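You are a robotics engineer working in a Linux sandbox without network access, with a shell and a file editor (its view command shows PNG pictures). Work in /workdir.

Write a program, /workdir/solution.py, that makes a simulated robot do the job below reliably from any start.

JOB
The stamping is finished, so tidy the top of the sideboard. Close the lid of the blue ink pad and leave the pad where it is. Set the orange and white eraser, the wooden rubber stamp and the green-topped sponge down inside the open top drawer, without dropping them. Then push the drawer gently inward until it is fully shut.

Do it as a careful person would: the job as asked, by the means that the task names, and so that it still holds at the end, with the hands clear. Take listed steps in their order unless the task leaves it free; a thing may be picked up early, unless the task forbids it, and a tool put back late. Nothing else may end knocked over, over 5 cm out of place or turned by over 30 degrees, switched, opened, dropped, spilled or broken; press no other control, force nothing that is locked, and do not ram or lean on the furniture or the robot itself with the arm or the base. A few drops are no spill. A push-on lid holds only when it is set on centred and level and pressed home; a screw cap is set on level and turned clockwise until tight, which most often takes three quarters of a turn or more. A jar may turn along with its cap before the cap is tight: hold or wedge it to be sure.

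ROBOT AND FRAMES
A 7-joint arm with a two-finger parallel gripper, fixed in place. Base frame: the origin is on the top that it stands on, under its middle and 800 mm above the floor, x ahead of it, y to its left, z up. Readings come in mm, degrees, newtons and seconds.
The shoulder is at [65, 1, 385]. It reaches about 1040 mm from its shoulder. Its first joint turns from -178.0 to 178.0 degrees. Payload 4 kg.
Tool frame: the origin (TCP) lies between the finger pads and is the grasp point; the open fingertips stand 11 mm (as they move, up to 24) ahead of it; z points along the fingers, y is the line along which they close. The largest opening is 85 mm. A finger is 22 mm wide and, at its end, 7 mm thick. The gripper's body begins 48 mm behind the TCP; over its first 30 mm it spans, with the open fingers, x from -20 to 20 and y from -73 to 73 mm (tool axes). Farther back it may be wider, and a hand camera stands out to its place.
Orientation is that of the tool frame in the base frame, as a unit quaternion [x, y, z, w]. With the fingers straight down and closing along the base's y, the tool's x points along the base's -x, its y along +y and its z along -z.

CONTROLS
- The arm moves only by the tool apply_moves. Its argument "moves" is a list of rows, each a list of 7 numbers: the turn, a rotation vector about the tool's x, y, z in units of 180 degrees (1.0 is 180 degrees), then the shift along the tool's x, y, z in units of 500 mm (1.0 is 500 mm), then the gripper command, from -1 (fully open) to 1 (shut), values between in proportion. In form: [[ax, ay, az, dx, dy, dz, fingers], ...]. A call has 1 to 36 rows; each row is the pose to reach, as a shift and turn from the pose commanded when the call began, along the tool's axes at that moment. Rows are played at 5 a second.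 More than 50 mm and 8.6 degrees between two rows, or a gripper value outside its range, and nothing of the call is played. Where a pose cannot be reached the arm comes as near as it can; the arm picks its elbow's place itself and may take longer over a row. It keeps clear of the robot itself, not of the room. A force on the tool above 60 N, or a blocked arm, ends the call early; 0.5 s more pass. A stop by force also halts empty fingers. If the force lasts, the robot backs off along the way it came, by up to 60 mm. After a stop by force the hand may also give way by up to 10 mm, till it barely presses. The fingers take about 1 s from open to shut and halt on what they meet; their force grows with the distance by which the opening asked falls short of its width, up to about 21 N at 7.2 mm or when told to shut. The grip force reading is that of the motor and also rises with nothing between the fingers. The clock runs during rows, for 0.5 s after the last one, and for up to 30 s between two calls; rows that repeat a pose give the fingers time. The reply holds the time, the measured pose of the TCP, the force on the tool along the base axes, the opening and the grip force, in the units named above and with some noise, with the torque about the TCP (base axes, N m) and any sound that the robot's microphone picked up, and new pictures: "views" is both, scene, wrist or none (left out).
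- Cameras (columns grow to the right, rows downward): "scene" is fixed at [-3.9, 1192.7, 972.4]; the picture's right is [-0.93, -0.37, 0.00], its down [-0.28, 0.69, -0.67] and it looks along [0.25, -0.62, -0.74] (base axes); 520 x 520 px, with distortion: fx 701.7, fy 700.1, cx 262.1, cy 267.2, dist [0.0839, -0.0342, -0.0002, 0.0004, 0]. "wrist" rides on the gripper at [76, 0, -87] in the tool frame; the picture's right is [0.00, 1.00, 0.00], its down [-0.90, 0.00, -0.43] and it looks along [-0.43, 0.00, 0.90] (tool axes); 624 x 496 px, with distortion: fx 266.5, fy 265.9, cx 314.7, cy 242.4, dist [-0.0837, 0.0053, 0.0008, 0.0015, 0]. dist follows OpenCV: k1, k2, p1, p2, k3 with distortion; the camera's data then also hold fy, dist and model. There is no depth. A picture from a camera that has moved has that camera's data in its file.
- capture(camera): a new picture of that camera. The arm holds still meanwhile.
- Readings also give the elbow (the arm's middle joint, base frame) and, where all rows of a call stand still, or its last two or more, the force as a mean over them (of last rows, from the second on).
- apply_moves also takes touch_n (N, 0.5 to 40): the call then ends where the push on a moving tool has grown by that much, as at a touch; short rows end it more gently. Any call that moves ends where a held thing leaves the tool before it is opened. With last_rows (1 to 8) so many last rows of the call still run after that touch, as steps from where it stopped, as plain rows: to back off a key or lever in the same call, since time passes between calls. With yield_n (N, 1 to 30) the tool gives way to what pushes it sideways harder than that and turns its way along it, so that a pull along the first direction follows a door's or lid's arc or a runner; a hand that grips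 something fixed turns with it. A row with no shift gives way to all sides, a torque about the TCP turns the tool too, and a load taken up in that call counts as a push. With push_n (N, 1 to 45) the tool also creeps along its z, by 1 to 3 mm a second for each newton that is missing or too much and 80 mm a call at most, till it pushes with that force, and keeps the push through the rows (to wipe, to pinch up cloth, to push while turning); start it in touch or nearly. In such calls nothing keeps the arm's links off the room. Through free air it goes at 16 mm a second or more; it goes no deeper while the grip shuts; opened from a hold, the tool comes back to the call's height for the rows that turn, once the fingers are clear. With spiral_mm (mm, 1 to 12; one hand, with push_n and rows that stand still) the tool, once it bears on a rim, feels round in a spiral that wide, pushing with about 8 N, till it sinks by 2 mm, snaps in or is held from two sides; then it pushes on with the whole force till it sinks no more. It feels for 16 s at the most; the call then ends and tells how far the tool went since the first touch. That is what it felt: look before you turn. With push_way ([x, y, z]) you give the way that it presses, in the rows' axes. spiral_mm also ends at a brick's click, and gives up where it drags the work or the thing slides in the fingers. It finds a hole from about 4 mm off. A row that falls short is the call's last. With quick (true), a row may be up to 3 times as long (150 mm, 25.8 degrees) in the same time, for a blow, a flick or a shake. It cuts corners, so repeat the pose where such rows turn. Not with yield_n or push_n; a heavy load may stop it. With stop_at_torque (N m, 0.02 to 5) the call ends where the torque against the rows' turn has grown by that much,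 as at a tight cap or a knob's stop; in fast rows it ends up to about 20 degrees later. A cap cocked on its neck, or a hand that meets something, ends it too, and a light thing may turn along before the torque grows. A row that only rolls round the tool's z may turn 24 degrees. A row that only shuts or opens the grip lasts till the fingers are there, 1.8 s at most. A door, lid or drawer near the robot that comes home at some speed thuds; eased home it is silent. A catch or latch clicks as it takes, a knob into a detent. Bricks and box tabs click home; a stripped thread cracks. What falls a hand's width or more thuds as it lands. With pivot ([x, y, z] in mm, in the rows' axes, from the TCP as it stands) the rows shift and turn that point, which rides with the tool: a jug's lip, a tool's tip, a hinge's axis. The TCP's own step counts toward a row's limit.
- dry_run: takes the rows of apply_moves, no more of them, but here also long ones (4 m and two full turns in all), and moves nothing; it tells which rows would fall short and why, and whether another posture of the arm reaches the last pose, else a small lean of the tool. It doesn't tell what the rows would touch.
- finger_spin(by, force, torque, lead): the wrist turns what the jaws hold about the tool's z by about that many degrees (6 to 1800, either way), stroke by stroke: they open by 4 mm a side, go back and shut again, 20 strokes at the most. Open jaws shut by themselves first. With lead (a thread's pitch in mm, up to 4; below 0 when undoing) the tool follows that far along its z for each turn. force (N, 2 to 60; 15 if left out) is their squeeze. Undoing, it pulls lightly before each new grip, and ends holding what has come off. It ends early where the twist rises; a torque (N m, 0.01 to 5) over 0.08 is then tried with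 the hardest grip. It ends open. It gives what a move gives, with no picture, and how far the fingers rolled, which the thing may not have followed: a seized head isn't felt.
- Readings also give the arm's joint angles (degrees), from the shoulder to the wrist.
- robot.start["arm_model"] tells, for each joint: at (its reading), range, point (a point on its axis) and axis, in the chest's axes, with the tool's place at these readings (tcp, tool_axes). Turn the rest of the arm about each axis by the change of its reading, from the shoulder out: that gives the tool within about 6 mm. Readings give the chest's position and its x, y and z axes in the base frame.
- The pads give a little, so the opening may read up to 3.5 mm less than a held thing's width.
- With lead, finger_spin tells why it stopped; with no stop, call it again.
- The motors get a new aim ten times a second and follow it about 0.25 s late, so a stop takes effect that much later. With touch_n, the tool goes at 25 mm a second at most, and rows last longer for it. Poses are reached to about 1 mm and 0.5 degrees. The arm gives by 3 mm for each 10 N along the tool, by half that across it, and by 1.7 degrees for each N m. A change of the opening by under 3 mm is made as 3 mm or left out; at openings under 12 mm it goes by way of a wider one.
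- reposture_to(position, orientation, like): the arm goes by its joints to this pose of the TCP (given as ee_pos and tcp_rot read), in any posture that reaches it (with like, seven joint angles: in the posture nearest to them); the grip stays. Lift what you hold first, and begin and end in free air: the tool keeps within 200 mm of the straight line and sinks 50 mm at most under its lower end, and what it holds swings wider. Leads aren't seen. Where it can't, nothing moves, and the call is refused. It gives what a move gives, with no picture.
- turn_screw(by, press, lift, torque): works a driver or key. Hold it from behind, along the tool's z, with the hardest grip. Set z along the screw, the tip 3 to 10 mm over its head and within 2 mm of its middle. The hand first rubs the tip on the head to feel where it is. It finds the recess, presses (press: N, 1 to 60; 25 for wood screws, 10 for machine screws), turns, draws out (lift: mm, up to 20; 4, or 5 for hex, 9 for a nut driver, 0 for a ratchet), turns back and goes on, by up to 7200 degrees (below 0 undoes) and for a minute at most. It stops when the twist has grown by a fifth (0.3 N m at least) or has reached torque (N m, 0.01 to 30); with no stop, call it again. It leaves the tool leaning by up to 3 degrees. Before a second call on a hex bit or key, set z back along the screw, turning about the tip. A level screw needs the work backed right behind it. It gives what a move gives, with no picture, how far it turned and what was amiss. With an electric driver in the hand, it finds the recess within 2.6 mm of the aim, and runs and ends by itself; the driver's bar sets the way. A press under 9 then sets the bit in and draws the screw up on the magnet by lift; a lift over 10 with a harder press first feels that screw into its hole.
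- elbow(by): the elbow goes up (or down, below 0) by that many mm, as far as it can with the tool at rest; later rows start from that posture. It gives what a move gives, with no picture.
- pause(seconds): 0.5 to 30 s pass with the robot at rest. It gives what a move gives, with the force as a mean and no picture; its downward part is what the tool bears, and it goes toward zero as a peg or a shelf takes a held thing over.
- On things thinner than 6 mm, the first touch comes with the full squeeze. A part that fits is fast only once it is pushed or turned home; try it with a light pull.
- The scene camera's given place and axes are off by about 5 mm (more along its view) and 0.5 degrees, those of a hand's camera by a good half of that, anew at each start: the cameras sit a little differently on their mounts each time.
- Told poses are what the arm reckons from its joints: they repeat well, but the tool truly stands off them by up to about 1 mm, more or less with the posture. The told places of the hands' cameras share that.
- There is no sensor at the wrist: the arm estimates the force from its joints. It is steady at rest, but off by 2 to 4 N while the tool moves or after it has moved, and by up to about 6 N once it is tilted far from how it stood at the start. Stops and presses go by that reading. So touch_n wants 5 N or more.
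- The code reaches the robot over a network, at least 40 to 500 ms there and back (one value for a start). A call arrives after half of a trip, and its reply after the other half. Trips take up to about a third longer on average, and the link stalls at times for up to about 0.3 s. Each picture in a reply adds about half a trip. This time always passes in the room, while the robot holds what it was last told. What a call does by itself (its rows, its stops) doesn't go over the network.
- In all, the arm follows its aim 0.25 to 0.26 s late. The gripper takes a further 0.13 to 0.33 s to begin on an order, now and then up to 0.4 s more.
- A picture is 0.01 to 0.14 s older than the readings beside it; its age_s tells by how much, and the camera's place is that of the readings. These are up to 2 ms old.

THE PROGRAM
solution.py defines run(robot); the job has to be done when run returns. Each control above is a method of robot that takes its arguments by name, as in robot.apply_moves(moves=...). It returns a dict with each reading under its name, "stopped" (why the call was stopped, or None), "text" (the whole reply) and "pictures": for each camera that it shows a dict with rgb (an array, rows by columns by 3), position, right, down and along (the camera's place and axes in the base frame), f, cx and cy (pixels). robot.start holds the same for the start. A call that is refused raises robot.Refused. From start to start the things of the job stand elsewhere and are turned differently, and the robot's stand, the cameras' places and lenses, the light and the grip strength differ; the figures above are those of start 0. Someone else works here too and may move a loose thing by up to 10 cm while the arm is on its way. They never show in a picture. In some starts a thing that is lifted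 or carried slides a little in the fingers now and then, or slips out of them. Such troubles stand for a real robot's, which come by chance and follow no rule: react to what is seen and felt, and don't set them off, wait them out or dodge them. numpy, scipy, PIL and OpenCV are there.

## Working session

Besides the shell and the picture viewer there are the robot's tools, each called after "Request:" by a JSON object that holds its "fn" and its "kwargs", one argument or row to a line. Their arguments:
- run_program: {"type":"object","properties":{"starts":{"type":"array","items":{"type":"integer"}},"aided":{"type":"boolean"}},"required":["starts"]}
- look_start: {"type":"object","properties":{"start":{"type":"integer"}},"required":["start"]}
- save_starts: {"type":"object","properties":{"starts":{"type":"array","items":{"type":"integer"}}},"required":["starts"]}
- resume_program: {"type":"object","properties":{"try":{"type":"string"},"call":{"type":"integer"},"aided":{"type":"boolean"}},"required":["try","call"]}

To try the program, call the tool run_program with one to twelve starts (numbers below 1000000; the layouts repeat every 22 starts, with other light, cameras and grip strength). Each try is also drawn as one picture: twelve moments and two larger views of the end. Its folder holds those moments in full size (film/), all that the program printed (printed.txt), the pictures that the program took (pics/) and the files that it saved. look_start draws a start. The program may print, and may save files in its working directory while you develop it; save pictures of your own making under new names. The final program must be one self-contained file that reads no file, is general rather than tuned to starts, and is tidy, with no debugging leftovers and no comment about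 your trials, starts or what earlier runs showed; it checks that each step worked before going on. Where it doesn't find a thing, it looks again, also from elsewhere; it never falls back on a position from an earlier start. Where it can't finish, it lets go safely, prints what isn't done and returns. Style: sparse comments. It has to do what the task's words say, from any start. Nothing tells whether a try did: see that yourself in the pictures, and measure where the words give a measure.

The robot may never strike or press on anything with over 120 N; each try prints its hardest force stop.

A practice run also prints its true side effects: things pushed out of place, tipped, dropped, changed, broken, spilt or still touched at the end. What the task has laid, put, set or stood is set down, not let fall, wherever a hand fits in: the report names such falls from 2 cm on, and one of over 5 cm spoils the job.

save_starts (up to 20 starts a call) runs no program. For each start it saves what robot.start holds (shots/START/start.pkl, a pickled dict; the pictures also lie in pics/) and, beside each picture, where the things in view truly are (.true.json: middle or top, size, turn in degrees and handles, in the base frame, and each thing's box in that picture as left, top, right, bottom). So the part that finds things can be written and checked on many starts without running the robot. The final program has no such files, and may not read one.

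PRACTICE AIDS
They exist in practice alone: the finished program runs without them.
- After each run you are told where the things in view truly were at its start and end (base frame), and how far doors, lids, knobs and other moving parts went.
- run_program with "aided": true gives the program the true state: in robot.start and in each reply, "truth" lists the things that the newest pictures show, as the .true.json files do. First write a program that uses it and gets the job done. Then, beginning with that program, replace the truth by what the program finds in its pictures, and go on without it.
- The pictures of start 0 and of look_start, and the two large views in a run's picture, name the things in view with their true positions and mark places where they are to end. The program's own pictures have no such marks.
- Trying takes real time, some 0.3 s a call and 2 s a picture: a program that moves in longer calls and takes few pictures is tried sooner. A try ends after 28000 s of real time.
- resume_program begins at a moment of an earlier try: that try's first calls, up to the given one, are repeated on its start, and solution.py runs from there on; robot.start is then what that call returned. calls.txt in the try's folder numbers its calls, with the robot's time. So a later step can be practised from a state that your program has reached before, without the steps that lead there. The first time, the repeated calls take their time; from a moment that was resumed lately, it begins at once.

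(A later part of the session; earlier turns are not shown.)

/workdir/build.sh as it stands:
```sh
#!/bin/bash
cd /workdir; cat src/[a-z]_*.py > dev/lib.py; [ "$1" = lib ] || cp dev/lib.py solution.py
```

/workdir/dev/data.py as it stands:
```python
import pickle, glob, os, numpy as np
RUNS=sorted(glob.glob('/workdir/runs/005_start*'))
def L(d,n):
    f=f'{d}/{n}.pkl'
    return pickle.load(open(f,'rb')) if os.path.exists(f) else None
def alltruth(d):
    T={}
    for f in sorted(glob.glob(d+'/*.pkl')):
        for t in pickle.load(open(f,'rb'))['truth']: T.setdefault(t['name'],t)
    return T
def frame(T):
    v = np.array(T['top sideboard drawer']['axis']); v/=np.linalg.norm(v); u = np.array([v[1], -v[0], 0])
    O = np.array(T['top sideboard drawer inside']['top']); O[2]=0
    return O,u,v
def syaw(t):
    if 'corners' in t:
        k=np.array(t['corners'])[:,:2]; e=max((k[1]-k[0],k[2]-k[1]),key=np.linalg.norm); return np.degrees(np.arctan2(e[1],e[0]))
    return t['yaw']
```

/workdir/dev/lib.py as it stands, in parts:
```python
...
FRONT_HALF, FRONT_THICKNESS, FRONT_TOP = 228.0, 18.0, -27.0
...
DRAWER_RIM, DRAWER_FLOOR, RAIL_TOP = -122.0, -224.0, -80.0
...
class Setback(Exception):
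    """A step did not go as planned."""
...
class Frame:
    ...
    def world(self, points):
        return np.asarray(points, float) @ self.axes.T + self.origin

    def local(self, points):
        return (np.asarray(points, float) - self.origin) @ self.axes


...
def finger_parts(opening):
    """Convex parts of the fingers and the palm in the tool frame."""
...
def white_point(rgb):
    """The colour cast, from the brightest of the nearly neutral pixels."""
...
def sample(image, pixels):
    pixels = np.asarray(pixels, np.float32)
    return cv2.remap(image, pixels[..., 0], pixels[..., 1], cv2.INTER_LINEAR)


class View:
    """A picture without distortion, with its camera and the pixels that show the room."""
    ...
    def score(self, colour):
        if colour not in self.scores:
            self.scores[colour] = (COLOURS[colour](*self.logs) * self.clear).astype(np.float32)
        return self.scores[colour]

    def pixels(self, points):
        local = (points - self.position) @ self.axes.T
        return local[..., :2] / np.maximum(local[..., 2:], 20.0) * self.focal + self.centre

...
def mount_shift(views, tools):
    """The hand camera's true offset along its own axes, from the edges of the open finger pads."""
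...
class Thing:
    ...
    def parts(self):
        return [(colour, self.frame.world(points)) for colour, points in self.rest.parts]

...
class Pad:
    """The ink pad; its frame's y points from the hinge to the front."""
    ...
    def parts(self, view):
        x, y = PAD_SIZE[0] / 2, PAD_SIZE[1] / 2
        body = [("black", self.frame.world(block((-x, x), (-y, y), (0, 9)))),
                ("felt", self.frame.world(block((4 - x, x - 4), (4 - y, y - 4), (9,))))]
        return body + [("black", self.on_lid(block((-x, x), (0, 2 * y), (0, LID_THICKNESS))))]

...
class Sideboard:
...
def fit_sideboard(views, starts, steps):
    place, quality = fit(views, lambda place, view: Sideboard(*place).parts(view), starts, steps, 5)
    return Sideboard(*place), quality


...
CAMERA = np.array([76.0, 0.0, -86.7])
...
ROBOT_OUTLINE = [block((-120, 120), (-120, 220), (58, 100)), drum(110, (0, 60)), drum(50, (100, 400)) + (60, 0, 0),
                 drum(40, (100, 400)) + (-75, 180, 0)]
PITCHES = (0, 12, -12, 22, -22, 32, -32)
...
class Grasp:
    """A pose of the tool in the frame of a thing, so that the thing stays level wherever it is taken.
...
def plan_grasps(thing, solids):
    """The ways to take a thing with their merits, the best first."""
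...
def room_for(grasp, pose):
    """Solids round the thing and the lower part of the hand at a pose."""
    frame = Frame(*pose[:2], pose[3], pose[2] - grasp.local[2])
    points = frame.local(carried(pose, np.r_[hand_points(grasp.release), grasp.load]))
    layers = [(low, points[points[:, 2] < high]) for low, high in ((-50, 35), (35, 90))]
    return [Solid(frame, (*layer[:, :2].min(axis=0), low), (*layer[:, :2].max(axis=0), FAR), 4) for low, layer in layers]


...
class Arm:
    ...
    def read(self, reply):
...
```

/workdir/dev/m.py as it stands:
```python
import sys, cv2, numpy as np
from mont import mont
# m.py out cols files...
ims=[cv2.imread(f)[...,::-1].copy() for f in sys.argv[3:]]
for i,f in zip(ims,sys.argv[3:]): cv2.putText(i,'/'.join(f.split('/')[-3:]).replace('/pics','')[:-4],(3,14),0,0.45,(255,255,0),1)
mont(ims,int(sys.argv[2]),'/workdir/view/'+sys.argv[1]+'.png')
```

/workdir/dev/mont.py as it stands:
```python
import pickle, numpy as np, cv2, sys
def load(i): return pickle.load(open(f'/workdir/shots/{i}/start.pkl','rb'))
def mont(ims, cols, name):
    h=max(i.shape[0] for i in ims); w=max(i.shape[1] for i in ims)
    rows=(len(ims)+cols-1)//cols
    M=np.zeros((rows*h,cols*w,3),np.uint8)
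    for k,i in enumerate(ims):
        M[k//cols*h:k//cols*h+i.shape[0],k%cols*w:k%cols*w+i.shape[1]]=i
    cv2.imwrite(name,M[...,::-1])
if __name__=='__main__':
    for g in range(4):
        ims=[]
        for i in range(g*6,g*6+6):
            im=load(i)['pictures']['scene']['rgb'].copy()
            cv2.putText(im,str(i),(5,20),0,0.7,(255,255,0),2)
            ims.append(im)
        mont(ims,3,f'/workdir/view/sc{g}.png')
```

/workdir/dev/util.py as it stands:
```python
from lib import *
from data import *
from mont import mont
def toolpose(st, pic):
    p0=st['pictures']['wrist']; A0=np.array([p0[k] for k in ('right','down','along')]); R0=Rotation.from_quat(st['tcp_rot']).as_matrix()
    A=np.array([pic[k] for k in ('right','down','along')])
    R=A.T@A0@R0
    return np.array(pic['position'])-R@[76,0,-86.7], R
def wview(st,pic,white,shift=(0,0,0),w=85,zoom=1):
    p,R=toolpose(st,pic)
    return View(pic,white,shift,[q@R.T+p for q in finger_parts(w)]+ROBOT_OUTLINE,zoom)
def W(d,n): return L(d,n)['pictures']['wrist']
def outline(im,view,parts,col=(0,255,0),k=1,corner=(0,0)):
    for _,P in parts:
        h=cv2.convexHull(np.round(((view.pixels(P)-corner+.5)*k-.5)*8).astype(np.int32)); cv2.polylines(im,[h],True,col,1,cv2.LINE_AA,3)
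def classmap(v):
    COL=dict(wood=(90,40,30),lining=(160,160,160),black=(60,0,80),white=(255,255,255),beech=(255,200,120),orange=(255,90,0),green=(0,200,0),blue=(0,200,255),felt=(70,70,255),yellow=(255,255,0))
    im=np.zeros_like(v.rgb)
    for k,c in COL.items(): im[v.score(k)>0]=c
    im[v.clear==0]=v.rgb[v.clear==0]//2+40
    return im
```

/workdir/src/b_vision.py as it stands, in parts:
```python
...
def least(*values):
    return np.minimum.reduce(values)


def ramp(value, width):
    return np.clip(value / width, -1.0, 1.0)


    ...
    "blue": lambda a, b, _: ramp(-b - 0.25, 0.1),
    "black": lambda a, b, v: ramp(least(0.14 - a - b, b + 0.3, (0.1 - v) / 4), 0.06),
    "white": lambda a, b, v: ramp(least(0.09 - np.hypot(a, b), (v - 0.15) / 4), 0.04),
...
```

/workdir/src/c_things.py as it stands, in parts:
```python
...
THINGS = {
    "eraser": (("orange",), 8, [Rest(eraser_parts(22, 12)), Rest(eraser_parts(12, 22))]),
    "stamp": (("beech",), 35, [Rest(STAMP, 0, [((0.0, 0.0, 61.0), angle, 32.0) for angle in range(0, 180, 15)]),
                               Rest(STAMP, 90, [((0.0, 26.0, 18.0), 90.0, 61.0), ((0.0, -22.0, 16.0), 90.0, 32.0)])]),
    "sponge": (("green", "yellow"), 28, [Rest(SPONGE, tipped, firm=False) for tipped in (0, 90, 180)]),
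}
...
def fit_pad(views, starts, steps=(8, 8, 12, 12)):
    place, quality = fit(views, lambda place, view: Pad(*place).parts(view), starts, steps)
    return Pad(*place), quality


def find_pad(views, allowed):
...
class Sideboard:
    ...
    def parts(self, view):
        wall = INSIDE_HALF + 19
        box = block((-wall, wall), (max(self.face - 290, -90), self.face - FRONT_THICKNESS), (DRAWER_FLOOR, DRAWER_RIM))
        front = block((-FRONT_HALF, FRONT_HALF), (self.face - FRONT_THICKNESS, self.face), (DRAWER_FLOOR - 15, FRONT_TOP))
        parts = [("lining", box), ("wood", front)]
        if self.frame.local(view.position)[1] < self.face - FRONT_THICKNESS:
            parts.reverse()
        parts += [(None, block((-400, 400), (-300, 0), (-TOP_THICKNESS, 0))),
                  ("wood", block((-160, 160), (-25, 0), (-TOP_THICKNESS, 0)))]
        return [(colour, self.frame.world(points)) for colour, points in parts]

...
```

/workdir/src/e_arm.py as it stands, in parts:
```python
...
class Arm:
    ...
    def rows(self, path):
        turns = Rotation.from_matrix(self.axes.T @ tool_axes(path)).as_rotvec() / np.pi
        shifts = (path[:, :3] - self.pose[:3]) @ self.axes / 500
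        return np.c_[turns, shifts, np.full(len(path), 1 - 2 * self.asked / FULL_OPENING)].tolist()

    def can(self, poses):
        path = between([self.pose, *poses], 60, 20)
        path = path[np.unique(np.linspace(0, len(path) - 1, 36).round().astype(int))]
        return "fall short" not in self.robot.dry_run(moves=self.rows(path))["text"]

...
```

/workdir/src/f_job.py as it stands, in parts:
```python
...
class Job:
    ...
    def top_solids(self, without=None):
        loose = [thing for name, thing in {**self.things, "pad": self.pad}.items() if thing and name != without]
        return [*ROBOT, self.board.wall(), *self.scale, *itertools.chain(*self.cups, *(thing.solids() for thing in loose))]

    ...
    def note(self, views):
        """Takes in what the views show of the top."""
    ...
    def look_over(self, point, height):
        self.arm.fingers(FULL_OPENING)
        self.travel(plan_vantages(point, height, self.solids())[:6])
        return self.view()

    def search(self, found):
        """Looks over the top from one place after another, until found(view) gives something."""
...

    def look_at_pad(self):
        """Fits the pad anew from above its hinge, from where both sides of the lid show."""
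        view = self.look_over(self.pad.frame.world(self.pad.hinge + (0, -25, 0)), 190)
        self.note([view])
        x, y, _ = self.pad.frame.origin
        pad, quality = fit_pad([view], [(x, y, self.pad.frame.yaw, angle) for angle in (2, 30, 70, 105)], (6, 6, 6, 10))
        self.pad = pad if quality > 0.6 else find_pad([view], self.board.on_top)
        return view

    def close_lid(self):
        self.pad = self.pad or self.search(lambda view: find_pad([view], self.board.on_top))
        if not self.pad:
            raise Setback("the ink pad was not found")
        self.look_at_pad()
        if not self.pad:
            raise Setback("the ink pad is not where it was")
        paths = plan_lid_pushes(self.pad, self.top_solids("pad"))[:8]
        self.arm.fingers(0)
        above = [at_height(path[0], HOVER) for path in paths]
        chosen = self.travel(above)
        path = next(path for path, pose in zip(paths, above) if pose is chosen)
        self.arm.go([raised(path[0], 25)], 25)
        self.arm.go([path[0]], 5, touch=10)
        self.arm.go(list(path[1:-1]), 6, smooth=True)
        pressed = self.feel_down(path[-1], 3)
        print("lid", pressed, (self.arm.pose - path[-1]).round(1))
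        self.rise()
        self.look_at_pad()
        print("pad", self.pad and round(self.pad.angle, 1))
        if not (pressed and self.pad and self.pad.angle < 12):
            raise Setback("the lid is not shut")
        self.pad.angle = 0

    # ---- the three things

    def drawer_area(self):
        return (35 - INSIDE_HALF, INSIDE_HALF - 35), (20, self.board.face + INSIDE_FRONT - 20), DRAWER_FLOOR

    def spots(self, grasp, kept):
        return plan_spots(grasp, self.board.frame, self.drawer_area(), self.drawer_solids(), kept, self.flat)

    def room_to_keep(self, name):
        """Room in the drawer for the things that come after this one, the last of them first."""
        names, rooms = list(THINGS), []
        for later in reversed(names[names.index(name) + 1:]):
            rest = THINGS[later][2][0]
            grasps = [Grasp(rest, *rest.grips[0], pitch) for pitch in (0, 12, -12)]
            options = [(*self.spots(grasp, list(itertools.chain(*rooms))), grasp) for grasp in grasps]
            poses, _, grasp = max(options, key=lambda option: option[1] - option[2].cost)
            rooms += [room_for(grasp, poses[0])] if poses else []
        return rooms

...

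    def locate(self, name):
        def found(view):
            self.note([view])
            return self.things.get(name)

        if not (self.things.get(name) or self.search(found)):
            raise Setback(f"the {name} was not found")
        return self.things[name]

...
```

```bash
cd /workdir; python - <<'E'
s=open('src/f_job.py').read()
a=s.index("    def room_to_keep("); b=s.index("    def locate(")
s=s[:a]+'''    def room_for_sponge(self):
        """The sponge comes last and is the hardest to fit in, so its place is kept free."""
        rest = THINGS["sponge"][2][0]
        options = [(*self.spots(grasp, ()), grasp) for grasp in (Grasp(rest, *rest.grips[0], pitch) for pitch in PITCHES[:3])]
        poses, _, grasp = max(options, key=lambda option: option[1] - option[2].cost)
        return room_for(grasp, poses[0]) if poses else []

    def plan(self, thing):
        """Grasps that also let the thing be set down in the drawer, the best first, each with its spots there."""
        grasps = plan_grasps(thing, self.top_solids(thing.name))
        last = thing.name == "sponge" or "sponge" in self.stowed
        for kept in ([],) if last else (self.room_for_sponge(), []):
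            tried, plans = {}, []
            for grasp, merit in grasps:
                if plans and max(plan[0] for plan in plans) > merit + 11:
                    break
                key = tuple(grasp.local.round())
                if key not in tried and sum(other[4] == key[4] for other in tried) < (5 if thing.name == "stamp" else 2):
                    tried[key] = self.spots(grasp, kept)
                spots, room = tried.get(key, ([], 0))
                plans += [(merit + room, grasp, spots)] if spots else []
            if plans:
                return [plan[1:] for plan in sorted(plans, key=lambda plan: -plan[0])]
        raise Setback(f"there is no room to take the {thing.name} and set it down")

'''+s[b:]
open('src/f_job.py','w').write(s)
s=open('src/c_things.py').read()
s=s.replace("range(0, 180, 15)","range(0, 180, 30)")
open('src/c_things.py','w').write(s)
E
./build.sh; cd dev; python t16.py | cut -d'|' -f2-3,5
```

```text
 er w22 p-12 k0 o0 g52 s1>[ -9. 132.] y-93 g13 | st w32 p0 k0 o0 g43 s0>[-63. 124.] y-63 g11 | push (0, -14) 2.8
 er w22 p-12 k0 o0 g64 s1>[ -9. 132.] y-93 g13 | st w32 p-12 k0 o0 g38 s1>[-69. 134.] y-72 g16 | push (0, -14) 3.6
 er w62 p-32 k0 o0 g36 s0>[-150.   88.] y3 g15 | st w32 p0 k0 o0 g101 s0>[-33. 122.] y-66 g12 | push (0, -22) 2.8
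 er w22 p-32 k0 o0 g76 s1>[-135.   48.] y42 g10 | st w32 p0 k0 o0 g70 s0>[-33. 122.] y-96 g12 | push (0, -24) 2.6
 er w22 p-12 k0 o9 g13 s1>[ -9. 142.] y-90 g13 | st w32 p0 k0 o0 g48 s0>[-63. 124.] y-63 g11 | push (0, -32) 2.6
 er w22 p-12 k0 o0 g57 s1>[ -3. 132.] y-90 g13 | st w32 p0 k0 o0 g55 s1>[-57. 124.] y-93 g12 | push (-50, -14) 3.4
 er w22 p-12 k0 o0 g28 s1>[ -3. 132.] y-90 g13 | st w32 p0 k0 o0 g35 s0>[-57. 124.] y-93 g12 | push (-50, -14) 2.6
 er w22 p-12 k0 o0 g83 s0>[ -9. 132.] y-93 g13 | st w32 p0 k0 o0 g78 s1>[-63. 124.] y-63 g11 | push (0, -14) 3.3
 er w22 p-22 k0 o-9 g23 s0>[-132.   53.] y45 g10 | st w32 p0 k0 o0 g49 s0>[-30. 124.] y-117 g11 | push (0, -14) 3.3
 er w22 p-12 k0 o0 g17 s0>[ -9. 132.] y-93 g13 | st w32 p0 k0 o0 g63 s0>[-63. 124.] y-63 g11 | push (0, -14) 2.9
 er w22 p-12 k0 o0 g33 s1>[ -9. 132.] y-93 g13 | st w32 p0 k0 o0 g64 s1>[-63. 127.] y-90 g10 | push (0, -14) 3.4
 er w22 p-12 k0 o0 g86 s1>[ -9. 132.] y-93 g13 | st w32 p0 k0 o0 g50 s0>[-63. 124.] y-63 g11 | push (0, -14) 3.1
 er w22 p-12 k0 o0 g84 s0>[ -9. 132.] y-93 g13 | st w32 p0 k0 o0 g71 s0>[-63. 124.] y-63 g11 | push (0, -24) 2.9
 er w22 p-12 k0 o0 g22 s0>[ -9. 132.] y-93 g13 | st w32 p0 k0 o0 g43 s1>[-63. 127.] y-90 g10 | push (0, -36) 3.4
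 er w22 p22 k20 o18 g5 s1>[  3. 122.] y42 g12 | st w32 p0 k0 o0 g66 s1>[-48. 127.] y-90 g10 | push (0, -14) 4.0
 er w22 p-12 k0 o0 g50 s1>[ -9. 132.] y-93 g13 | st w32 p0 k0 o0 g66 s0>[-63. 124.] y-63 g11 | push (0, -28) 2.1
 er w62 p-32 k0 o0 g42 s0>[-150.   88.] y3 g15 | st w32 p0 k0 o0 g43 s0>[-33. 122.] y-66 g12 | push (0, -16) 2.1
 er w22 p-12 k0 o0 g20 s1>[ -9. 132.] y-93 g13 | st w32 p0 k0 o0 g88 s1>[-63. 127.] y-90 g10 | push (0, -24) 4.3
 er w22 p-32 k0 o0 g28 s1>[-135.   48.] y42 g10 | st w32 p0 k0 o0 g37 s1>[-33. 122.] y-96 g12 | push (0, -24) 2.5
 er w22 p-12 k0 o0 g17 s1>[ -9. 132.] y-93 g13 | st w32 p0 k0 o0 g33 s0>[-63. 124.] y-63 g11 | push (0, -24) 2.6
 er w22 p-12 k0 o0 g19 s0>[ -9. 132.] y-93 g13 | st w32 p0 k0 o0 g58 s1>[-63. 124.] y-63 g11 | push (0, -22) 3.3
 er w22 p22 k0 o0 g34 s2>[-93. 132.] y48 g7 | st w32 p0 k0 o0 g43 s1>[-27. 124.] y-60 g10 | push (0, -24) 3.2
```

Request:
{"fn": "run_program", "kwargs": {
  "starts": [100]
}}

```text
start 100: the program crashed; ended at 53 s after 40 calls; force stops 0; side effects: none; picture: runs/006_start100/film.png
truly, at the start (base frame, mm): ink pad lid middle [477.0, -144.0, 40.0], turned to 110.2 degrees (shut 0.0, open 180.0); eraser middle [273.0, -7.0, 6.0], turned -3.0 degrees; top sideboard drawer inside top [550.0, 147.0, -224.0], turned 180.0 degrees; rubber stamp middle [681.0, -121.0, 39.0], turned 97.0 degrees; sponge middle [548.0, 25.0, 16.0]; top sideboard drawer middle [550.0, 205.0, -170.0], slid to 220.0 (shut 0.0, open 308.0); ink pad middle [477.0, -90.0, 6.0], turned 90.0 degrees; tumbler middle [387.0, -200.0, 46.0], turned 180.0 degrees; letter scale tare button middle [805.0, 76.0, 19.0], slid to -0.0 (shut 0.0, open 2.0); letter scale middle [860.0, -10.0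, 9.0], turned 180.0 degrees; mug middle [247.0, -190.0, 48.0], turned 150.0 degrees
truly, at the end (base frame, mm): ink pad lid middle [477.0, -90.0, 13.0], turned to -0.0 degrees (shut 0.0, open 180.0); eraser middle [273.0, -7.0, 6.0], turned -3.0 degrees; top sideboard drawer inside top [550.0, 147.0, -224.0], turned 180.0 degrees; rubber stamp middle [681.0, -121.0, 39.0], turned 97.0 degrees; sponge middle [548.0, 25.0, 16.0]; top sideboard drawer middle [550.0, 205.0, -170.0], slid to 220.0 (shut 0.0, open 308.0); tumbler middle [387.0, -200.0, 46.0], turned 180.0 degrees; ink pad middle [477.0, -90.0, 6.0], turned 90.0 degrees; mug middle [247.0, -190.0, 48.0], turned 150.0 degrees; letter scale tare button middle [805.0, 76.0, 19.0], slid to -0.0 (shut 0.0, open 2.0)
truly, parts that move: ink pad lid turns from 0 (shut) to 180 (open) degrees: 110.2 at the start, -0 to 110.2 on the way, -0 at the end; top sideboard drawer slides from 0 (shut) to 308 (open) mm: 220 at the start, 220 to 220 on the way, 220 at the end; letter scale tare button slides from 0 (shut) to 2 (open) mm: -0 at the start, -0 to -0 on the way, -0 at the end
survey [545. 130.   0.] -0.2 215 ['eraser', 'stamp', 'sponge'] 2
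lid True [ 0.4 -0.  -0.2  0.  -0.2 -0.3]
pad None
Traceback (most recent call last):
  File "solution.py", line 1242, in run
    job.close_lid()
    ~~~~~~~~~~~~~^^
  File "solution.py", line 1077, in close_lid
    raise Setback("the lid is not shut")
<run_path>.Setback: the lid is not shut
```

```bash
cd /workdir; ls runs/006_start100/pics; cat runs/006_start100/calls.txt | cut -c1-110 | tail -32; cd dev; python m.py a 3 $(ls ../runs/006_start100/pics/*wrist.png | tail -3)
```

```text
000_scene.json
000_scene.png
000_wrist.json
000_wrist.png
014_wrist.json
014_wrist.png
018_wrist.json
018_wrist.png
021_wrist.json
021_wrist.png
025_wrist.json
025_wrist.png
031_wrist.json
031_wrist.png
047_wrist.json
047_wrist.png
9 2.4 s dry_run
10 2.5 s dry_run
11 2.6 s dry_run
12 6.0 s apply_moves
13 6.1 s capture
14 6.8 s dry_run
15 12.4 s apply_moves
16 12.5 s capture
17 12.7 s dry_run
18 15.9 s apply_moves
19 16.0 s capture
20 16.2 s dry_run
21 18.8 s apply_moves
22 18.9 s capture
23 22.1 s apply_moves
24 22.3 s dry_run
25 25.5 s apply_moves
26 26.4 s elbow
27 26.6 s capture
28 29.3 s apply_moves
29 29.5 s dry_run
30 32.6 s apply_moves
31 34.0 s elbow
32 35.2 s apply_moves
33 37.0 s apply_moves
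34 42.0 s apply_moves
35 44.8 s apply_moves
36 46.6 s apply_moves
37 49.2 s apply_moves
38 49.5 s dry_run
39 52.5 s apply_moves
40 52.6 s capture
```

View /workdir/view/a.png

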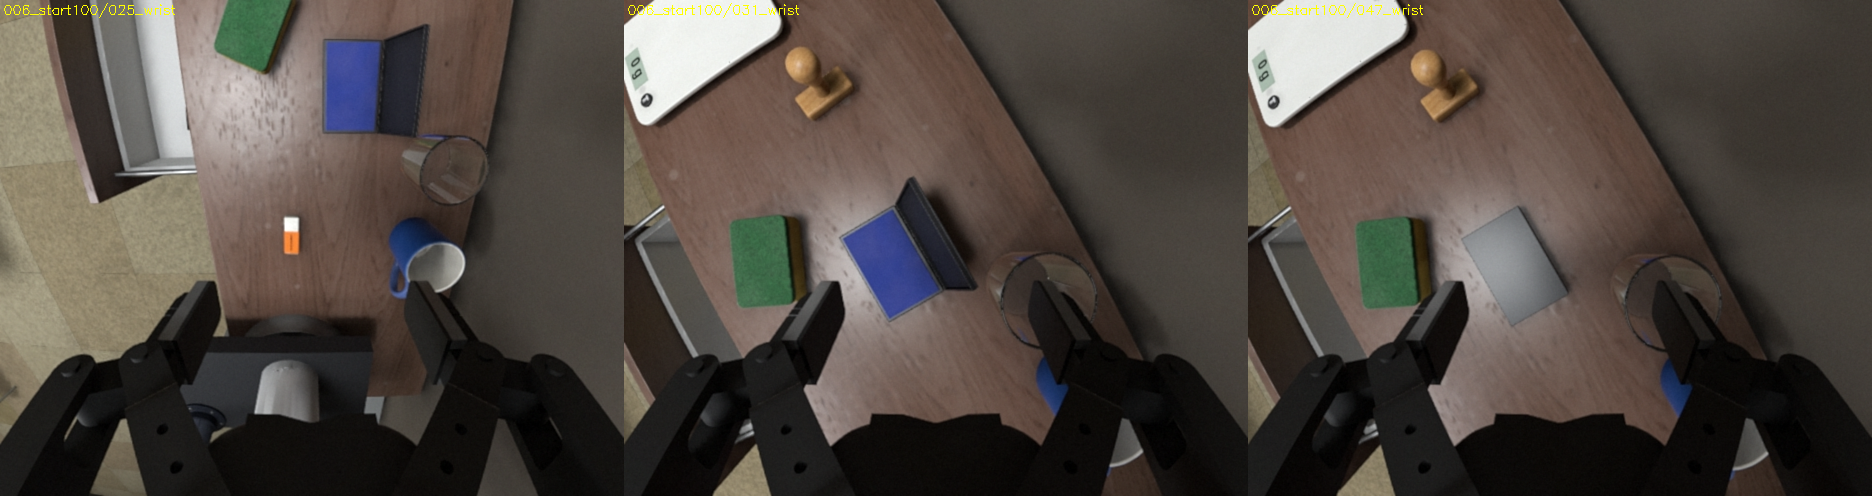

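```bash
cd /workdir/dev; cat >> util.py <<'E'
import json
def P(run,n,c='wrist'):
    d=glob.glob(f'/workdir/runs/*{run}')[-1]
    j=json.load(open(f'{d}/pics/{n:03d}_{c}.json')); j['rgb']=cv2.imread(f'{d}/pics/{n:03d}_{c}.png')[...,::-1].copy(); return j
def pv(run,n,white=None,shift=(0,0,0),w=85,zoom=1):
    p0=P(run,0); pic=P(run,n); A0=np.array([p0[k] for k in ('right','down','along')]); A=np.array([pic[k] for k in ('right','down','along')])
    R=A.T@A0@np.diag([-1.,1,-1]); p=np.array(pic['position'])-R@CAMERA
    v=View(pic,white or white_point(pic['rgb']),shift,[q@R.T+p for q in finger_parts(w)]+ROBOT_OUTLINE,zoom); v.tool=(p,R); return v
def pics(run): return sorted(int(os.path.basename(f)[:3]) for f in glob.glob(glob.glob(f'/workdir/runs/*{run}')[-1]+'/pics/*wrist.png'))
E
cat > t17.py <<'E'
from util import *
r='start100'; wh=white_point(P(r,18)['rgb']); vs=[pv(r,n,wh) for n in (18,21,25)]; sh=mount_shift(vs,[v.tool for v in vs]); print(sh,wh)
vs=[pv(r,n,wh,sh) for n in (18,21,25)]; b=Sideboard(550,127,0,220); ims=[]
for v in vs[:2]:
    f,q=fit_sideboard([v],[(550,127,0,220)],(10,6,2,8)); print(f.frame.origin,f.face,q)
    for im in (v.rgb.copy(),classmap(v)):
        outline(im,v,b.parts(v)[:2]); ims.append(im[40:400,100:420])
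v=pv(r,14,wh,sh); ims.append(v.rgb[::2,::2])
mont(ims,5,'/workdir/view/a.png')
v=pv(r,47,wh,sh); pad=Pad(477,-90,0,0)
for p in ((0,0,15),(40,20,15),(-45,-25,15),(0,60,0),(0,-60,0),(80,0,0),(-70,40,0)): print(p,[round(float(sample(x.astype(np.float32),v.pixels(pad.frame.world([[p]])))[0,0]),2) for x in v.logs])
E
python t17.py; head -12 ../runs/006_start100/calls.txt
```

```text
[1.225  2.125  3.1875] (-0.012312889099121094, -0.0007600784301757812)
[559.0625 130.       0.    ] 213.5 0.7657540474307353
[552.5  129.25   0.  ] 218.5 0.7474983971206802
(0, 0, 15) [-0.0, -0.02, 0.55]
(40, 20, 15) [-0.01, -0.01, 0.57]
(-45, -25, 15) [-0.01, -0.02, 0.03]
(0, 60, 0) [0.07, 0.01, 0.6]
(0, -60, 0) [0.15, 0.06, 0.18]
(80, 0, 0) [0.11, 0.05, 0.43]
(-70, 40, 0) [0.13, 0.05, 0.3]
1 1.2 s apply_moves
2 1.7 s dry_run
3 1.8 s dry_run
4 1.9 s dry_run
5 2.0 s dry_run
6 2.1 s dry_run
7 2.2 s dry_run
8 2.3 s dry_run
9 2.4 s dry_run
10 2.5 s dry_run
11 2.6 s dry_run
12 6.0 s apply_moves
```

View /workdir/view/a.png

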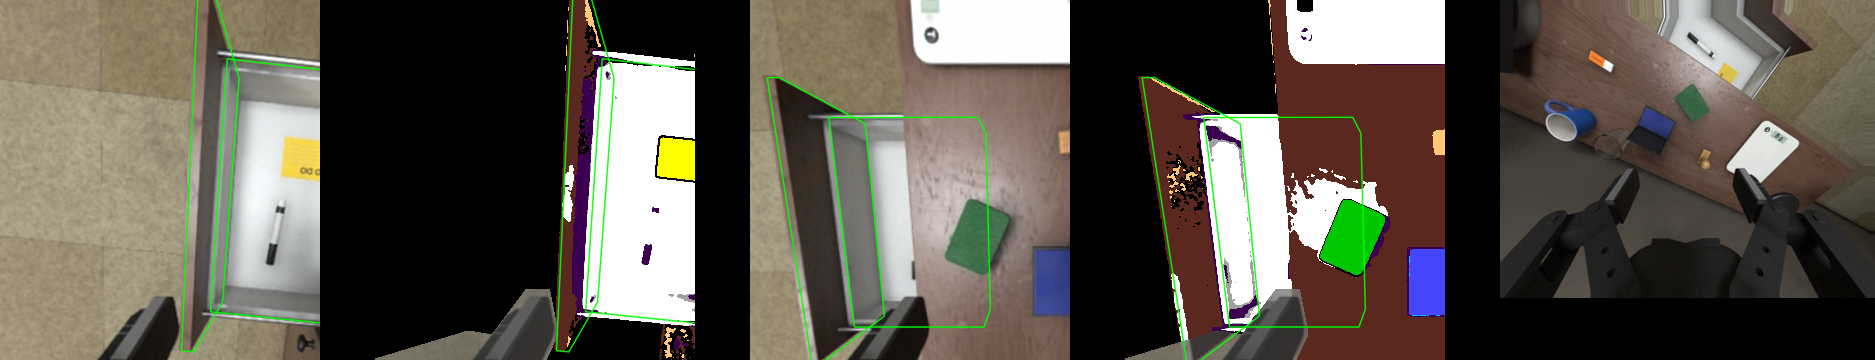

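```bash
cd /workdir; python - <<'E'
s=open('src/b_vision.py').read()
s=s.replace('"black": lambda a, b, v: ramp(least(0.14 - a - b, b + 0.3, (0.1 - v) / 4), 0.06),','"black": lambda a, b, v: ramp(least(0.04 + 0.1 * np.clip(0.4 - v, 0, 1) - a - b, b + 0.3), 0.05),')
open('src/b_vision.py','w').write(s)
s=open('src/c_things.py').read()
s=s.replace("self.face - FRONT_THICKNESS), (DRAWER_FLOOR, DRAWER_RIM))","self.face - 14), (DRAWER_FLOOR, DRAWER_RIM))")
open('src/c_things.py','w').write(s)
s=open('src/e_arm.py').read()
s=s.replace('''        return "fall short" not in self.robot.dry_run(moves=self.rows(path))["text"]''','''        text = self.robot.dry_run(moves=self.rows(path))["text"]
        if "fall short" in text:
            print("DRY", self.pose.round(), poses[-1].round(), len(poses), text[:260])
        return "fall short" not in text''')
open('src/e_arm.py','w').write(s)
s=open('src/f_job.py').read()
a=s.index("    def look_at_pad"); b=s.index("        paths = plan_lid_pushes")
s=s[:a]+'''    def look_at_pad(self):
        """The pad as it shows from above its hinge, from where both sides of the lid are seen, or None."""
        view = self.look_over(self.pad.frame.world(self.pad.hinge + (0, -25, 0)), 190)
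        self.note([view])
        x, y, _ = self.pad.frame.origin
        pad, quality = fit_pad([view], [(x, y, self.pad.frame.yaw, angle) for angle in (2, 30, 70, 105)], (6, 6, 6, 10))
        print("pad", round(pad.angle, 1), round(quality, 2), (pad.frame.origin - self.pad.frame.origin).round(1))
        inked = find_pad([view], self.board.on_top)
        if inked and np.linalg.norm(inked.frame.origin - pad.frame.origin) > 10:
            return inked
        return pad if quality > 0.5 else inked

    def close_lid(self):
        self.pad = self.pad and self.look_at_pad()
        if not self.pad:
            self.pad = self.search(lambda view: find_pad([view], self.board.on_top))
            self.pad = self.pad and self.look_at_pad()
        if not self.pad:
            raise Setback("the ink pad was not found")
'''+s[b:]
a=s.index("        self.look_at_pad()\n        print(\"pad\""); b=s.index("    # ---- the three things")
s=s[:a]+'''        seen = self.look_at_pad()
        if not pressed or seen and seen.angle > 12:
            self.pad = seen or self.pad
            raise Setback("the lid is not shut")
        self.pad.angle = 0

'''+s[b:]
open('src/f_job.py','w').write(s)
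E
./build.sh; cd dev; python t6.py | grep board | cut -c1-100
```

```text
45 board [-0.8  0.8] -0.1 face 210.8 q0.63 | pad [0.7 0.4] 0.0 106 108 q0.85
46 board [-5.6 -0.8] 0.0 face 209.2 q0.64 | pad [-0.6  1.1] 0.0 108 107 q0.86
47 board [-5.2  1.1] 0.4 face 213.6 q0.72 | pad [0.5 0.2] 0.0 108 108 q0.88
49 board [-4.5  0.8] 0.2 face 210.3 q0.62 | pad [2.1 0. ] 0.0 108 107 q0.87
52 board [  4.2 -12.2] 0.1 face 208.8 q0.68 | pad [1.  1.6] 0.0 107 107 q0.89
53 board [ 1.9 -1.9] 0.3 face 208.6 q0.71 | pad [0.8 2.1] 0.0 107 106 q0.86
57 board [ 8.5 -2.1] 0.0 face 209.9 q0.72 | pad [-1.3  0.3] 0.0 108 107 q0.87
58 board [-1.3 -0.8] 0.2 face 209.7 q0.74 | pad [-1.2  0.8] 0.0 108 108 q0.88
59 board [4.8 0.5] 0.4 face 211.0 q0.73 | pad [-0.5 -1. ] 0.0 105 106 q0.88
61 board [-6.4 -1.1] -0.3 face 208.4 q0.75 | pad [-0.8  2.2] 0.0 106 107 q0.89
62 board [-3.   1.9] 0.4 face 211.9 q0.76 | pad [ 0.5 -1.9] 0.0 108 107 q0.88
63 board [-3.8  0.8] 0.5 face 211.8 q0.71 | pad [2.  0.1] 0.0 108 106 q0.86
```

Request:
{"fn": "run_program", "kwargs": {
  "starts": [100]
}}

```text
start 100: the program crashed; ended at 110 s after 71 calls; force stops 0; side effects: none; picture: runs/007_start100/film.png
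truly, at the start (base frame, mm): ink pad lid middle [477.0, -144.0, 40.0], turned to 110.2 degrees (shut 0.0, open 180.0); eraser middle [273.0, -7.0, 6.0], turned -3.0 degrees; top sideboard drawer inside top [550.0, 147.0, -224.0], turned 180.0 degrees; rubber stamp middle [681.0, -121.0, 39.0], turned 97.0 degrees; sponge middle [548.0, 25.0, 16.0]; top sideboard drawer middle [550.0, 205.0, -170.0], slid to 220.0 (shut 0.0, open 308.0); ink pad middle [477.0, -90.0, 6.0], turned 90.0 degrees; tumbler middle [387.0, -200.0, 46.0], turned 180.0 degrees; letter scale tare button middle [805.0, 76.0, 19.0], slid to -0.0 (shut 0.0, open 2.0); letter scale middle [860.0, -10.0, 9.0], turned 180.0 degrees; mug middle [247.0, -190.0, 48.0], turned 150.0 degrees
truly, at the end (base frame, mm): ink pad lid middle [477.0, -90.0, 13.0], turned to -0.0 degrees (shut 0.0, open 180.0); eraser middle [545.0, 266.0, -219.0], turned -93.0 degrees; top sideboard drawer inside top [550.0, 148.0, -224.0], turned 180.0 degrees; rubber stamp middle [681.0, -121.0, 39.0], turned 97.0 degrees; sponge middle [548.0, 25.0, 16.0]; top sideboard drawer middle [550.0, 205.0, -170.0], slid to 220.0 (shut 0.0, open 308.0); letter scale tare button middle [805.0, 76.0, 19.0], slid to -0.0 (shut 0.0, open 2.0); ink pad middle [477.0, -90.0, 6.0], turned 90.0 degrees; letter scale middle [860.0, -10.0, 9.0], turned 180.0 degrees; index card middle [640.0, 150.0, -223.0], turned 90.0 degrees; marker pen middle [496.0, 211.0, -216.0], turned -95.0 degrees; ruler middle [550.0, 40.0, -223.0], turned 180.0 degrees; marker pen cap middle [445.0, 215.0, -216.0], turned -95.0 degrees; tumbler middle [387.0, -200.0, 46.0], turned 180.0 degrees
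truly, parts that move: ink pad lid turns from 0 (shut) to 180 (open) degrees: 110.2 at the start, -0 to 110.2 on the way, -0 at the end; top sideboard drawer slides from 0 (shut) to 308 (open) mm: 220 at the start, 220 to 220 on the way, 220 at the end; letter scale tare button slides from 0 (shut) to 2 (open) mm: -0 at the start, -0 to -0 on the way, -0 at the end; middle sideboard drawer slides from 0 (shut) to 308 (open) mm: 0 at the start, 0 to 0 on the way, 0 at the end
 225. 230.  -3.  15.   0.] 5 would fall short: row 13, 14, 15, 16, 17 (row 13: joint 6, 7 at its end (1 is at the shoulder); short by 2.0 mm and 113.0 degrees; another posture of the arm reaches the last pose)
DRY [544.  -3. 275. 180.  -0.  -0.] [498. 225. 230.  -3.  15.   0.] 4 would fall short: row 13, 14 (row 13: joint 6, 7 at its end (1 is at the shoulder); short by 5.0 mm and 92.0 degrees; another posture of the arm reaches the last pose)
DRY [544.  -3. 275. 180.  -0.  -0.] [495. 226. 230.  -2.  15.   0.] 3 would fall short: row 11, 12 (row 11: joint 6, 7 at its end (1 is at the shoulder); short by 6.0 mm and 92.0 degrees; another posture of the arm reaches the last pose)
DRY [544.  -3. 275. 180.  -0.  -0.] [495. 226. 230.  -2.  15.   0.] 4 would fall short: row 13, 14 (row 13: joint 6, 7 at its end (1 is at the shoulder); short by 4.0 mm and 92.0 degrees; another posture of the arm reaches the last pose)
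DRY [544.  -3. 275. 180.  -0.  -0.] [495. 226. 230.  -2.  15.   0.] 4 would fall short: row 11, 12, 13, 14, 15 (row 11: joint 6, 7 at its end (1 is at the shoulder); short by 3.0 mm and 113.0 degrees; another posture of the arm reaches the last pose)
DRY [544.  -3. 275. 180.  -0.  -0.] [495. 226. 230.  -2.  15.   0.] 5 would fall short: row 13, 14, 15, 16, 17 (row 13: joint 6, 7 at its end (1 is at the shoulder); short by 2.0 mm and 113.0 degrees; another posture of the arm reaches the last pose)
DRY [544.  -3. 275. 180.  -0.  -0.] [495. 226. 230.  -2.  15.   0.] 4 would fall short: row 13, 14 (row 13: joint 6, 7 at its end (1 is at the shoulder); short by 5.0 mm and 92.0 degrees; another posture of the arm reaches the last pose)
survey [546. 130.   0.] 360.1 212 ['eraser', 'stamp', 'sponge'] 2
pad 110.0 0.89 [ 0.4 -0.8  0. ]
lid True [-0.5  0.4 -0.1  0.5  0.3  0.2]
pad -0.5 0.95 [ 0.8 -1.5  0. ]
eraser q 0.85 (np.float64(0.89), array([-0.2, -1. ,  0. ])) pitch -12.0 skew 0 w 22.0
eraser grip 22.0
eraser to [   0.  134. -196.] -93
down [-0.5 -0.3 -0.1 -0.1 -0.   0. ] 22.0
Traceback (most recent call last):
  File "solution.py", line 1250, in run
    job.stow(name)
    ~~~~~~~~^^^^^^
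  File "solution.py", line 1221, in stow
    raise Setback(f"the {name} is not seen in the drawer")
<run_path>.Setback: the eraser is not seen in the drawer
```

```bash
cd /workdir/dev; python - <<'E'
import pickle,numpy as np
for i in range(40):
    s=pickle.load(open(f'/workdir/shots/{i}/start.pkl','rb')); p=s['ee_pos']; az=np.degrees(np.arctan2(p[1],p[0]-60))
    print(i,round(az),[round(q) for q in s['joint angles']],end=' | ')
E
grep -m3 "" ../runs/007_start100/printed.txt | cut -c1-300; python m.py a 3 $(ls ../runs/007_start100/pics/*wrist.png | tail -6)
```

```text
0 105 [95, 28, -14, 89, 7, 64, 69] | 1 79 [73, 26, -9, 106, 5, 48, 96] | 2 29 [10, 27, -26, 112, 17, 45, 134] | 3 31 [15, 32, -26, 84, 15, 68, 137] | 4 17 [-8, 36, -41, 88, 25, 66, 141] | 5 49 [44, 32, -8, 84, 5, 65, 127] | 6 101 [96, 36, -9, 89, 6, 56, 74] | 7 22 [-9, 32, -46, 98, 26, 60, 134] | 8 29 [10, 26, -25, 114, 16, 44, 135] | 9 60 [56, 24, -5, 93, 2, 63, 118] | 10 17 [-21, 27, -54, 103, 25, 63, 138] | 11 24 [3, 31, -30, 105, 20, 49, 137] | 12 40 [34, 29, -9, 105, 6, 46, 134] | 13 -60 [-58, 36, 4, 88, -3, 56, -117] | 14 21 [-24, 19, -56, 118, 20, 52, 137] | 15 -79 [-77, 28, 3, 100, -2, 53, -100] | 16 41 [33, 29, -12, 87, 7, 65, 134] | 17 46 [42, 34, -6, 89, 4, 57, 131] | 18 6 [-26, 40, -58, 86, 35, 73, 145] | 19 -12 [15, 37, 44, 92, -28, 63, -143] | 20 45 [38, 26, -9, 104, 5, 50, 130] | 21 -40 [-30, 15, 13, 122, -5, 44, -135] | 22 71 [65, 25, -8, 94, 4, 61, 105] | 23 98 [91, 28, -10, 103, 6, 50, 77] | 24 65 [60, 33, -8, 81, 5, 66, 112] | 25 38 [32, 32, -8, 100, 6, 48, 137] | 26 -12 [9, 49, 43, 76, -33, 68, -144] | 27 75 [68, 27, -10, 99, 6, 54, 100] | 28 45 [42, 38, -4, 88, 3, 54, 132] | 29 74 [75, 34, 1, 80, -1, 66, 107] | 30 9 [-45, 26, -73, 117, 30, 58, 137] | 31 47 [42, 35, -8, 89, 6, 57,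 128] | 32 13 [-41, 22, -69, 116, 25, 58, 139] | 33 68 [64, 23, -5, 96, 2, 62, 111] | 34 -30 [-13, 24, 23, 107, -12, 51, -138] | 35 -6 [22, 33, 46, 88, -24, 70, -152] | 36 72 [68, 30, -6, 94, 3, 56, 105] | 37 -32 [-16, 36, 28, 77, -17, 70, -135] | 38 8 [-26, 42, -61, 85, 37, 75, 141] | 39 9 [-24, 42, -61, 85, 37, 75, 140] | DRY [544.  -3. 275. 180.  -0.  -0.] [498. 225. 230.  -3.  15.   0.] 3 would fall short: row 11, 12 (row 11: joint 6, 7 at its end (1 is at the shoulder); short by 6.0 mm and 92.0 degrees; another posture of the arm reaches the last pose)
DRY [544.  -3. 275. 180.  -0.  -0.] [498. 225. 230.  -3.  15.   0.] 4 would fall short: row 13, 14 (row 13: joint 6, 7 at its end (1 is at the shoulder); short by 4.0 mm and 92.0 degrees; another posture of the arm reaches the last pose)
DRY [544.  -3. 275. 180.  -0.  -0.] [498. 225. 230.  -3.  15.   0.] 4 would fall short: row 11, 12, 13, 14, 15 (row 11: joint 6, 7 at its end (1 is at the shoulder); short by 3.0 mm and 113.0 degrees; another posture of the arm reaches the last pose)
```

View /workdir/view/a.png

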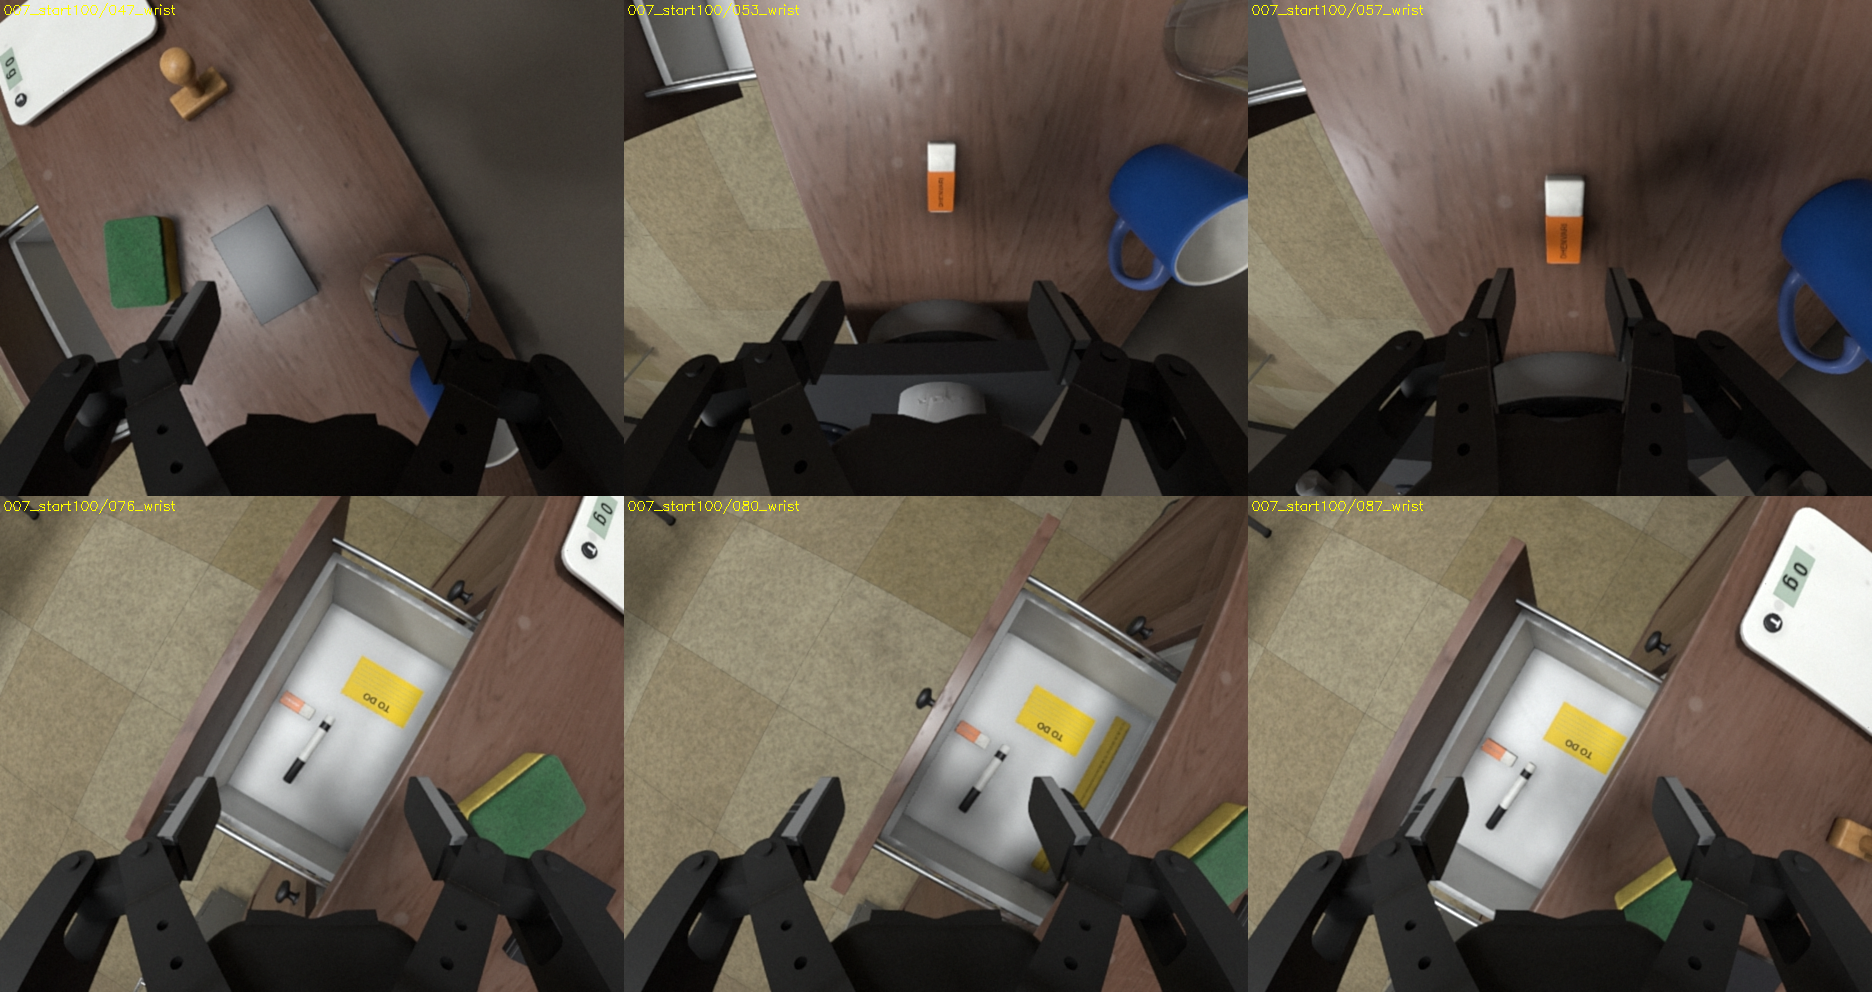

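Request:
{"fn": "save_starts", "kwargs": {
  "starts": [100]
}}

```text
shots/100: start.pkl, pics/000_scene.true.json, pics/000_wrist.true.json
```

```bash
cd /workdir/dev; cat > t17.py <<'E'
from util import *
s=pickle.load(open('/workdir/shots/100/start.pkl','rb')); print(s['joint angles'],s['elbow'])
r='007_start100'; wh=white_point(P(r,18)['rgb']) if 18 in pics(r) else 0; print(pics(r))
def val(v,p): return [round(float(sample(x.astype(np.float32),v.pixels(np.array([[p]],float)))[0,0]),2) for x in v.logs]
for n in (76,80,87):
    v=pv(r,n,wh,(1.2,2.1,3.2)); print(n,'sleeve',val(v,(545,278,-212)),val(v,(549,284,-212)),'tip',val(v,(545,246,-212)),'floor',val(v,(590,270,-224)),'top',val(v,(600,80,0)),'panel',val(v,(550,328,-27)))
SH=pickle.load(open('sh.pkl','rb'))
for d in RUNS[1:]:
    st=L(d,'start'); wh=white_point(W(d,'s1')['rgb']); T=alltruth(d); v=wview(st,W(d,'s2'),wh,SH[d]); a,b,x=v.logs; m=(v.score('wood')>0)&(v.clear>0); e=(np.exp(x)*(np.exp(a)-1))[m]
    print(d[-2:],np.percentile(e,[50,95,99]).round(2),np.percentile(a[m],[50,99]).round(2),'ball',val(v,np.array(T['rubber stamp']['centre'])+(0,0,30)),end=' | ')
E
python t17.py
```

```text
[-32.5, 42.9, -56.2, 89.2, 37.4, 68.3, 149.1] [294.2, -158.9, 697.0]
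[0, 14, 18, 21, 25, 31, 47, 53, 57, 76, 80, 87]
76 sleeve [0.23, 0.1, 0.77] [0.28, 0.13, 0.65] tip [0.01, 0.03, 0.93] floor [-0.0, -0.0, 0.98] top [0.25, 0.14, 0.13] panel [0.12, 0.05, 0.45]
80 sleeve [0.34, 0.19, 0.53] [0.37, 0.21, 0.51] tip [0.01, 0.02, 0.89] floor [-0.0, -0.0, 0.96] top [0.25, 0.15, 0.08] panel [0.08, 0.03, 0.6]
87 sleeve [0.35, 0.2, 0.56] [0.36, 0.22, 0.52] tip [0.01, 0.03, 0.97] floor [-0.0, -0.0, 1.02] top [0.17, 0.12, -0.38] panel [0.13, 0.05, 0.44]
46 [0.26 0.31 0.33] [0.23 0.31] ball [0.19, 0.24, 0.85] | 47 [0.26 0.3  0.31] [0.23 0.31] ball [0.27, 0.43, 0.52] | 49 [0.26 0.31 0.33] [0.23 0.31] ball [0.25, 0.33, 0.65] | 52 [0.25 0.31 0.33] [0.23 0.32] ball [0.2, 0.26, 0.8] | 53 [0.24 0.3  0.31] [0.21 0.32] ball [0.19, 0.24, 0.81] | 57 [0.25 0.3  0.32] [0.22 0.32] ball [0.25, 0.32, 0.67] | 58 [0.26 0.31 0.32] [0.23 0.34] ball [0.26, 0.38, 0.66] | 59 [0.26 0.31 0.33] [0.22 0.32] ball [0.23, 0.27, 0.7] | 61 [0.25 0.31 0.32] [0.22 0.3 ] ball [0.21, 0.25, 0.77] | 62 [0.25 0.3  0.32] [0.22 0.31] ball [0.25, 0.37, 0.59] | 63 [0.26 0.3  0.32] [0.23 0.34] ball [0.32, 0.46, 0.02] | 
```

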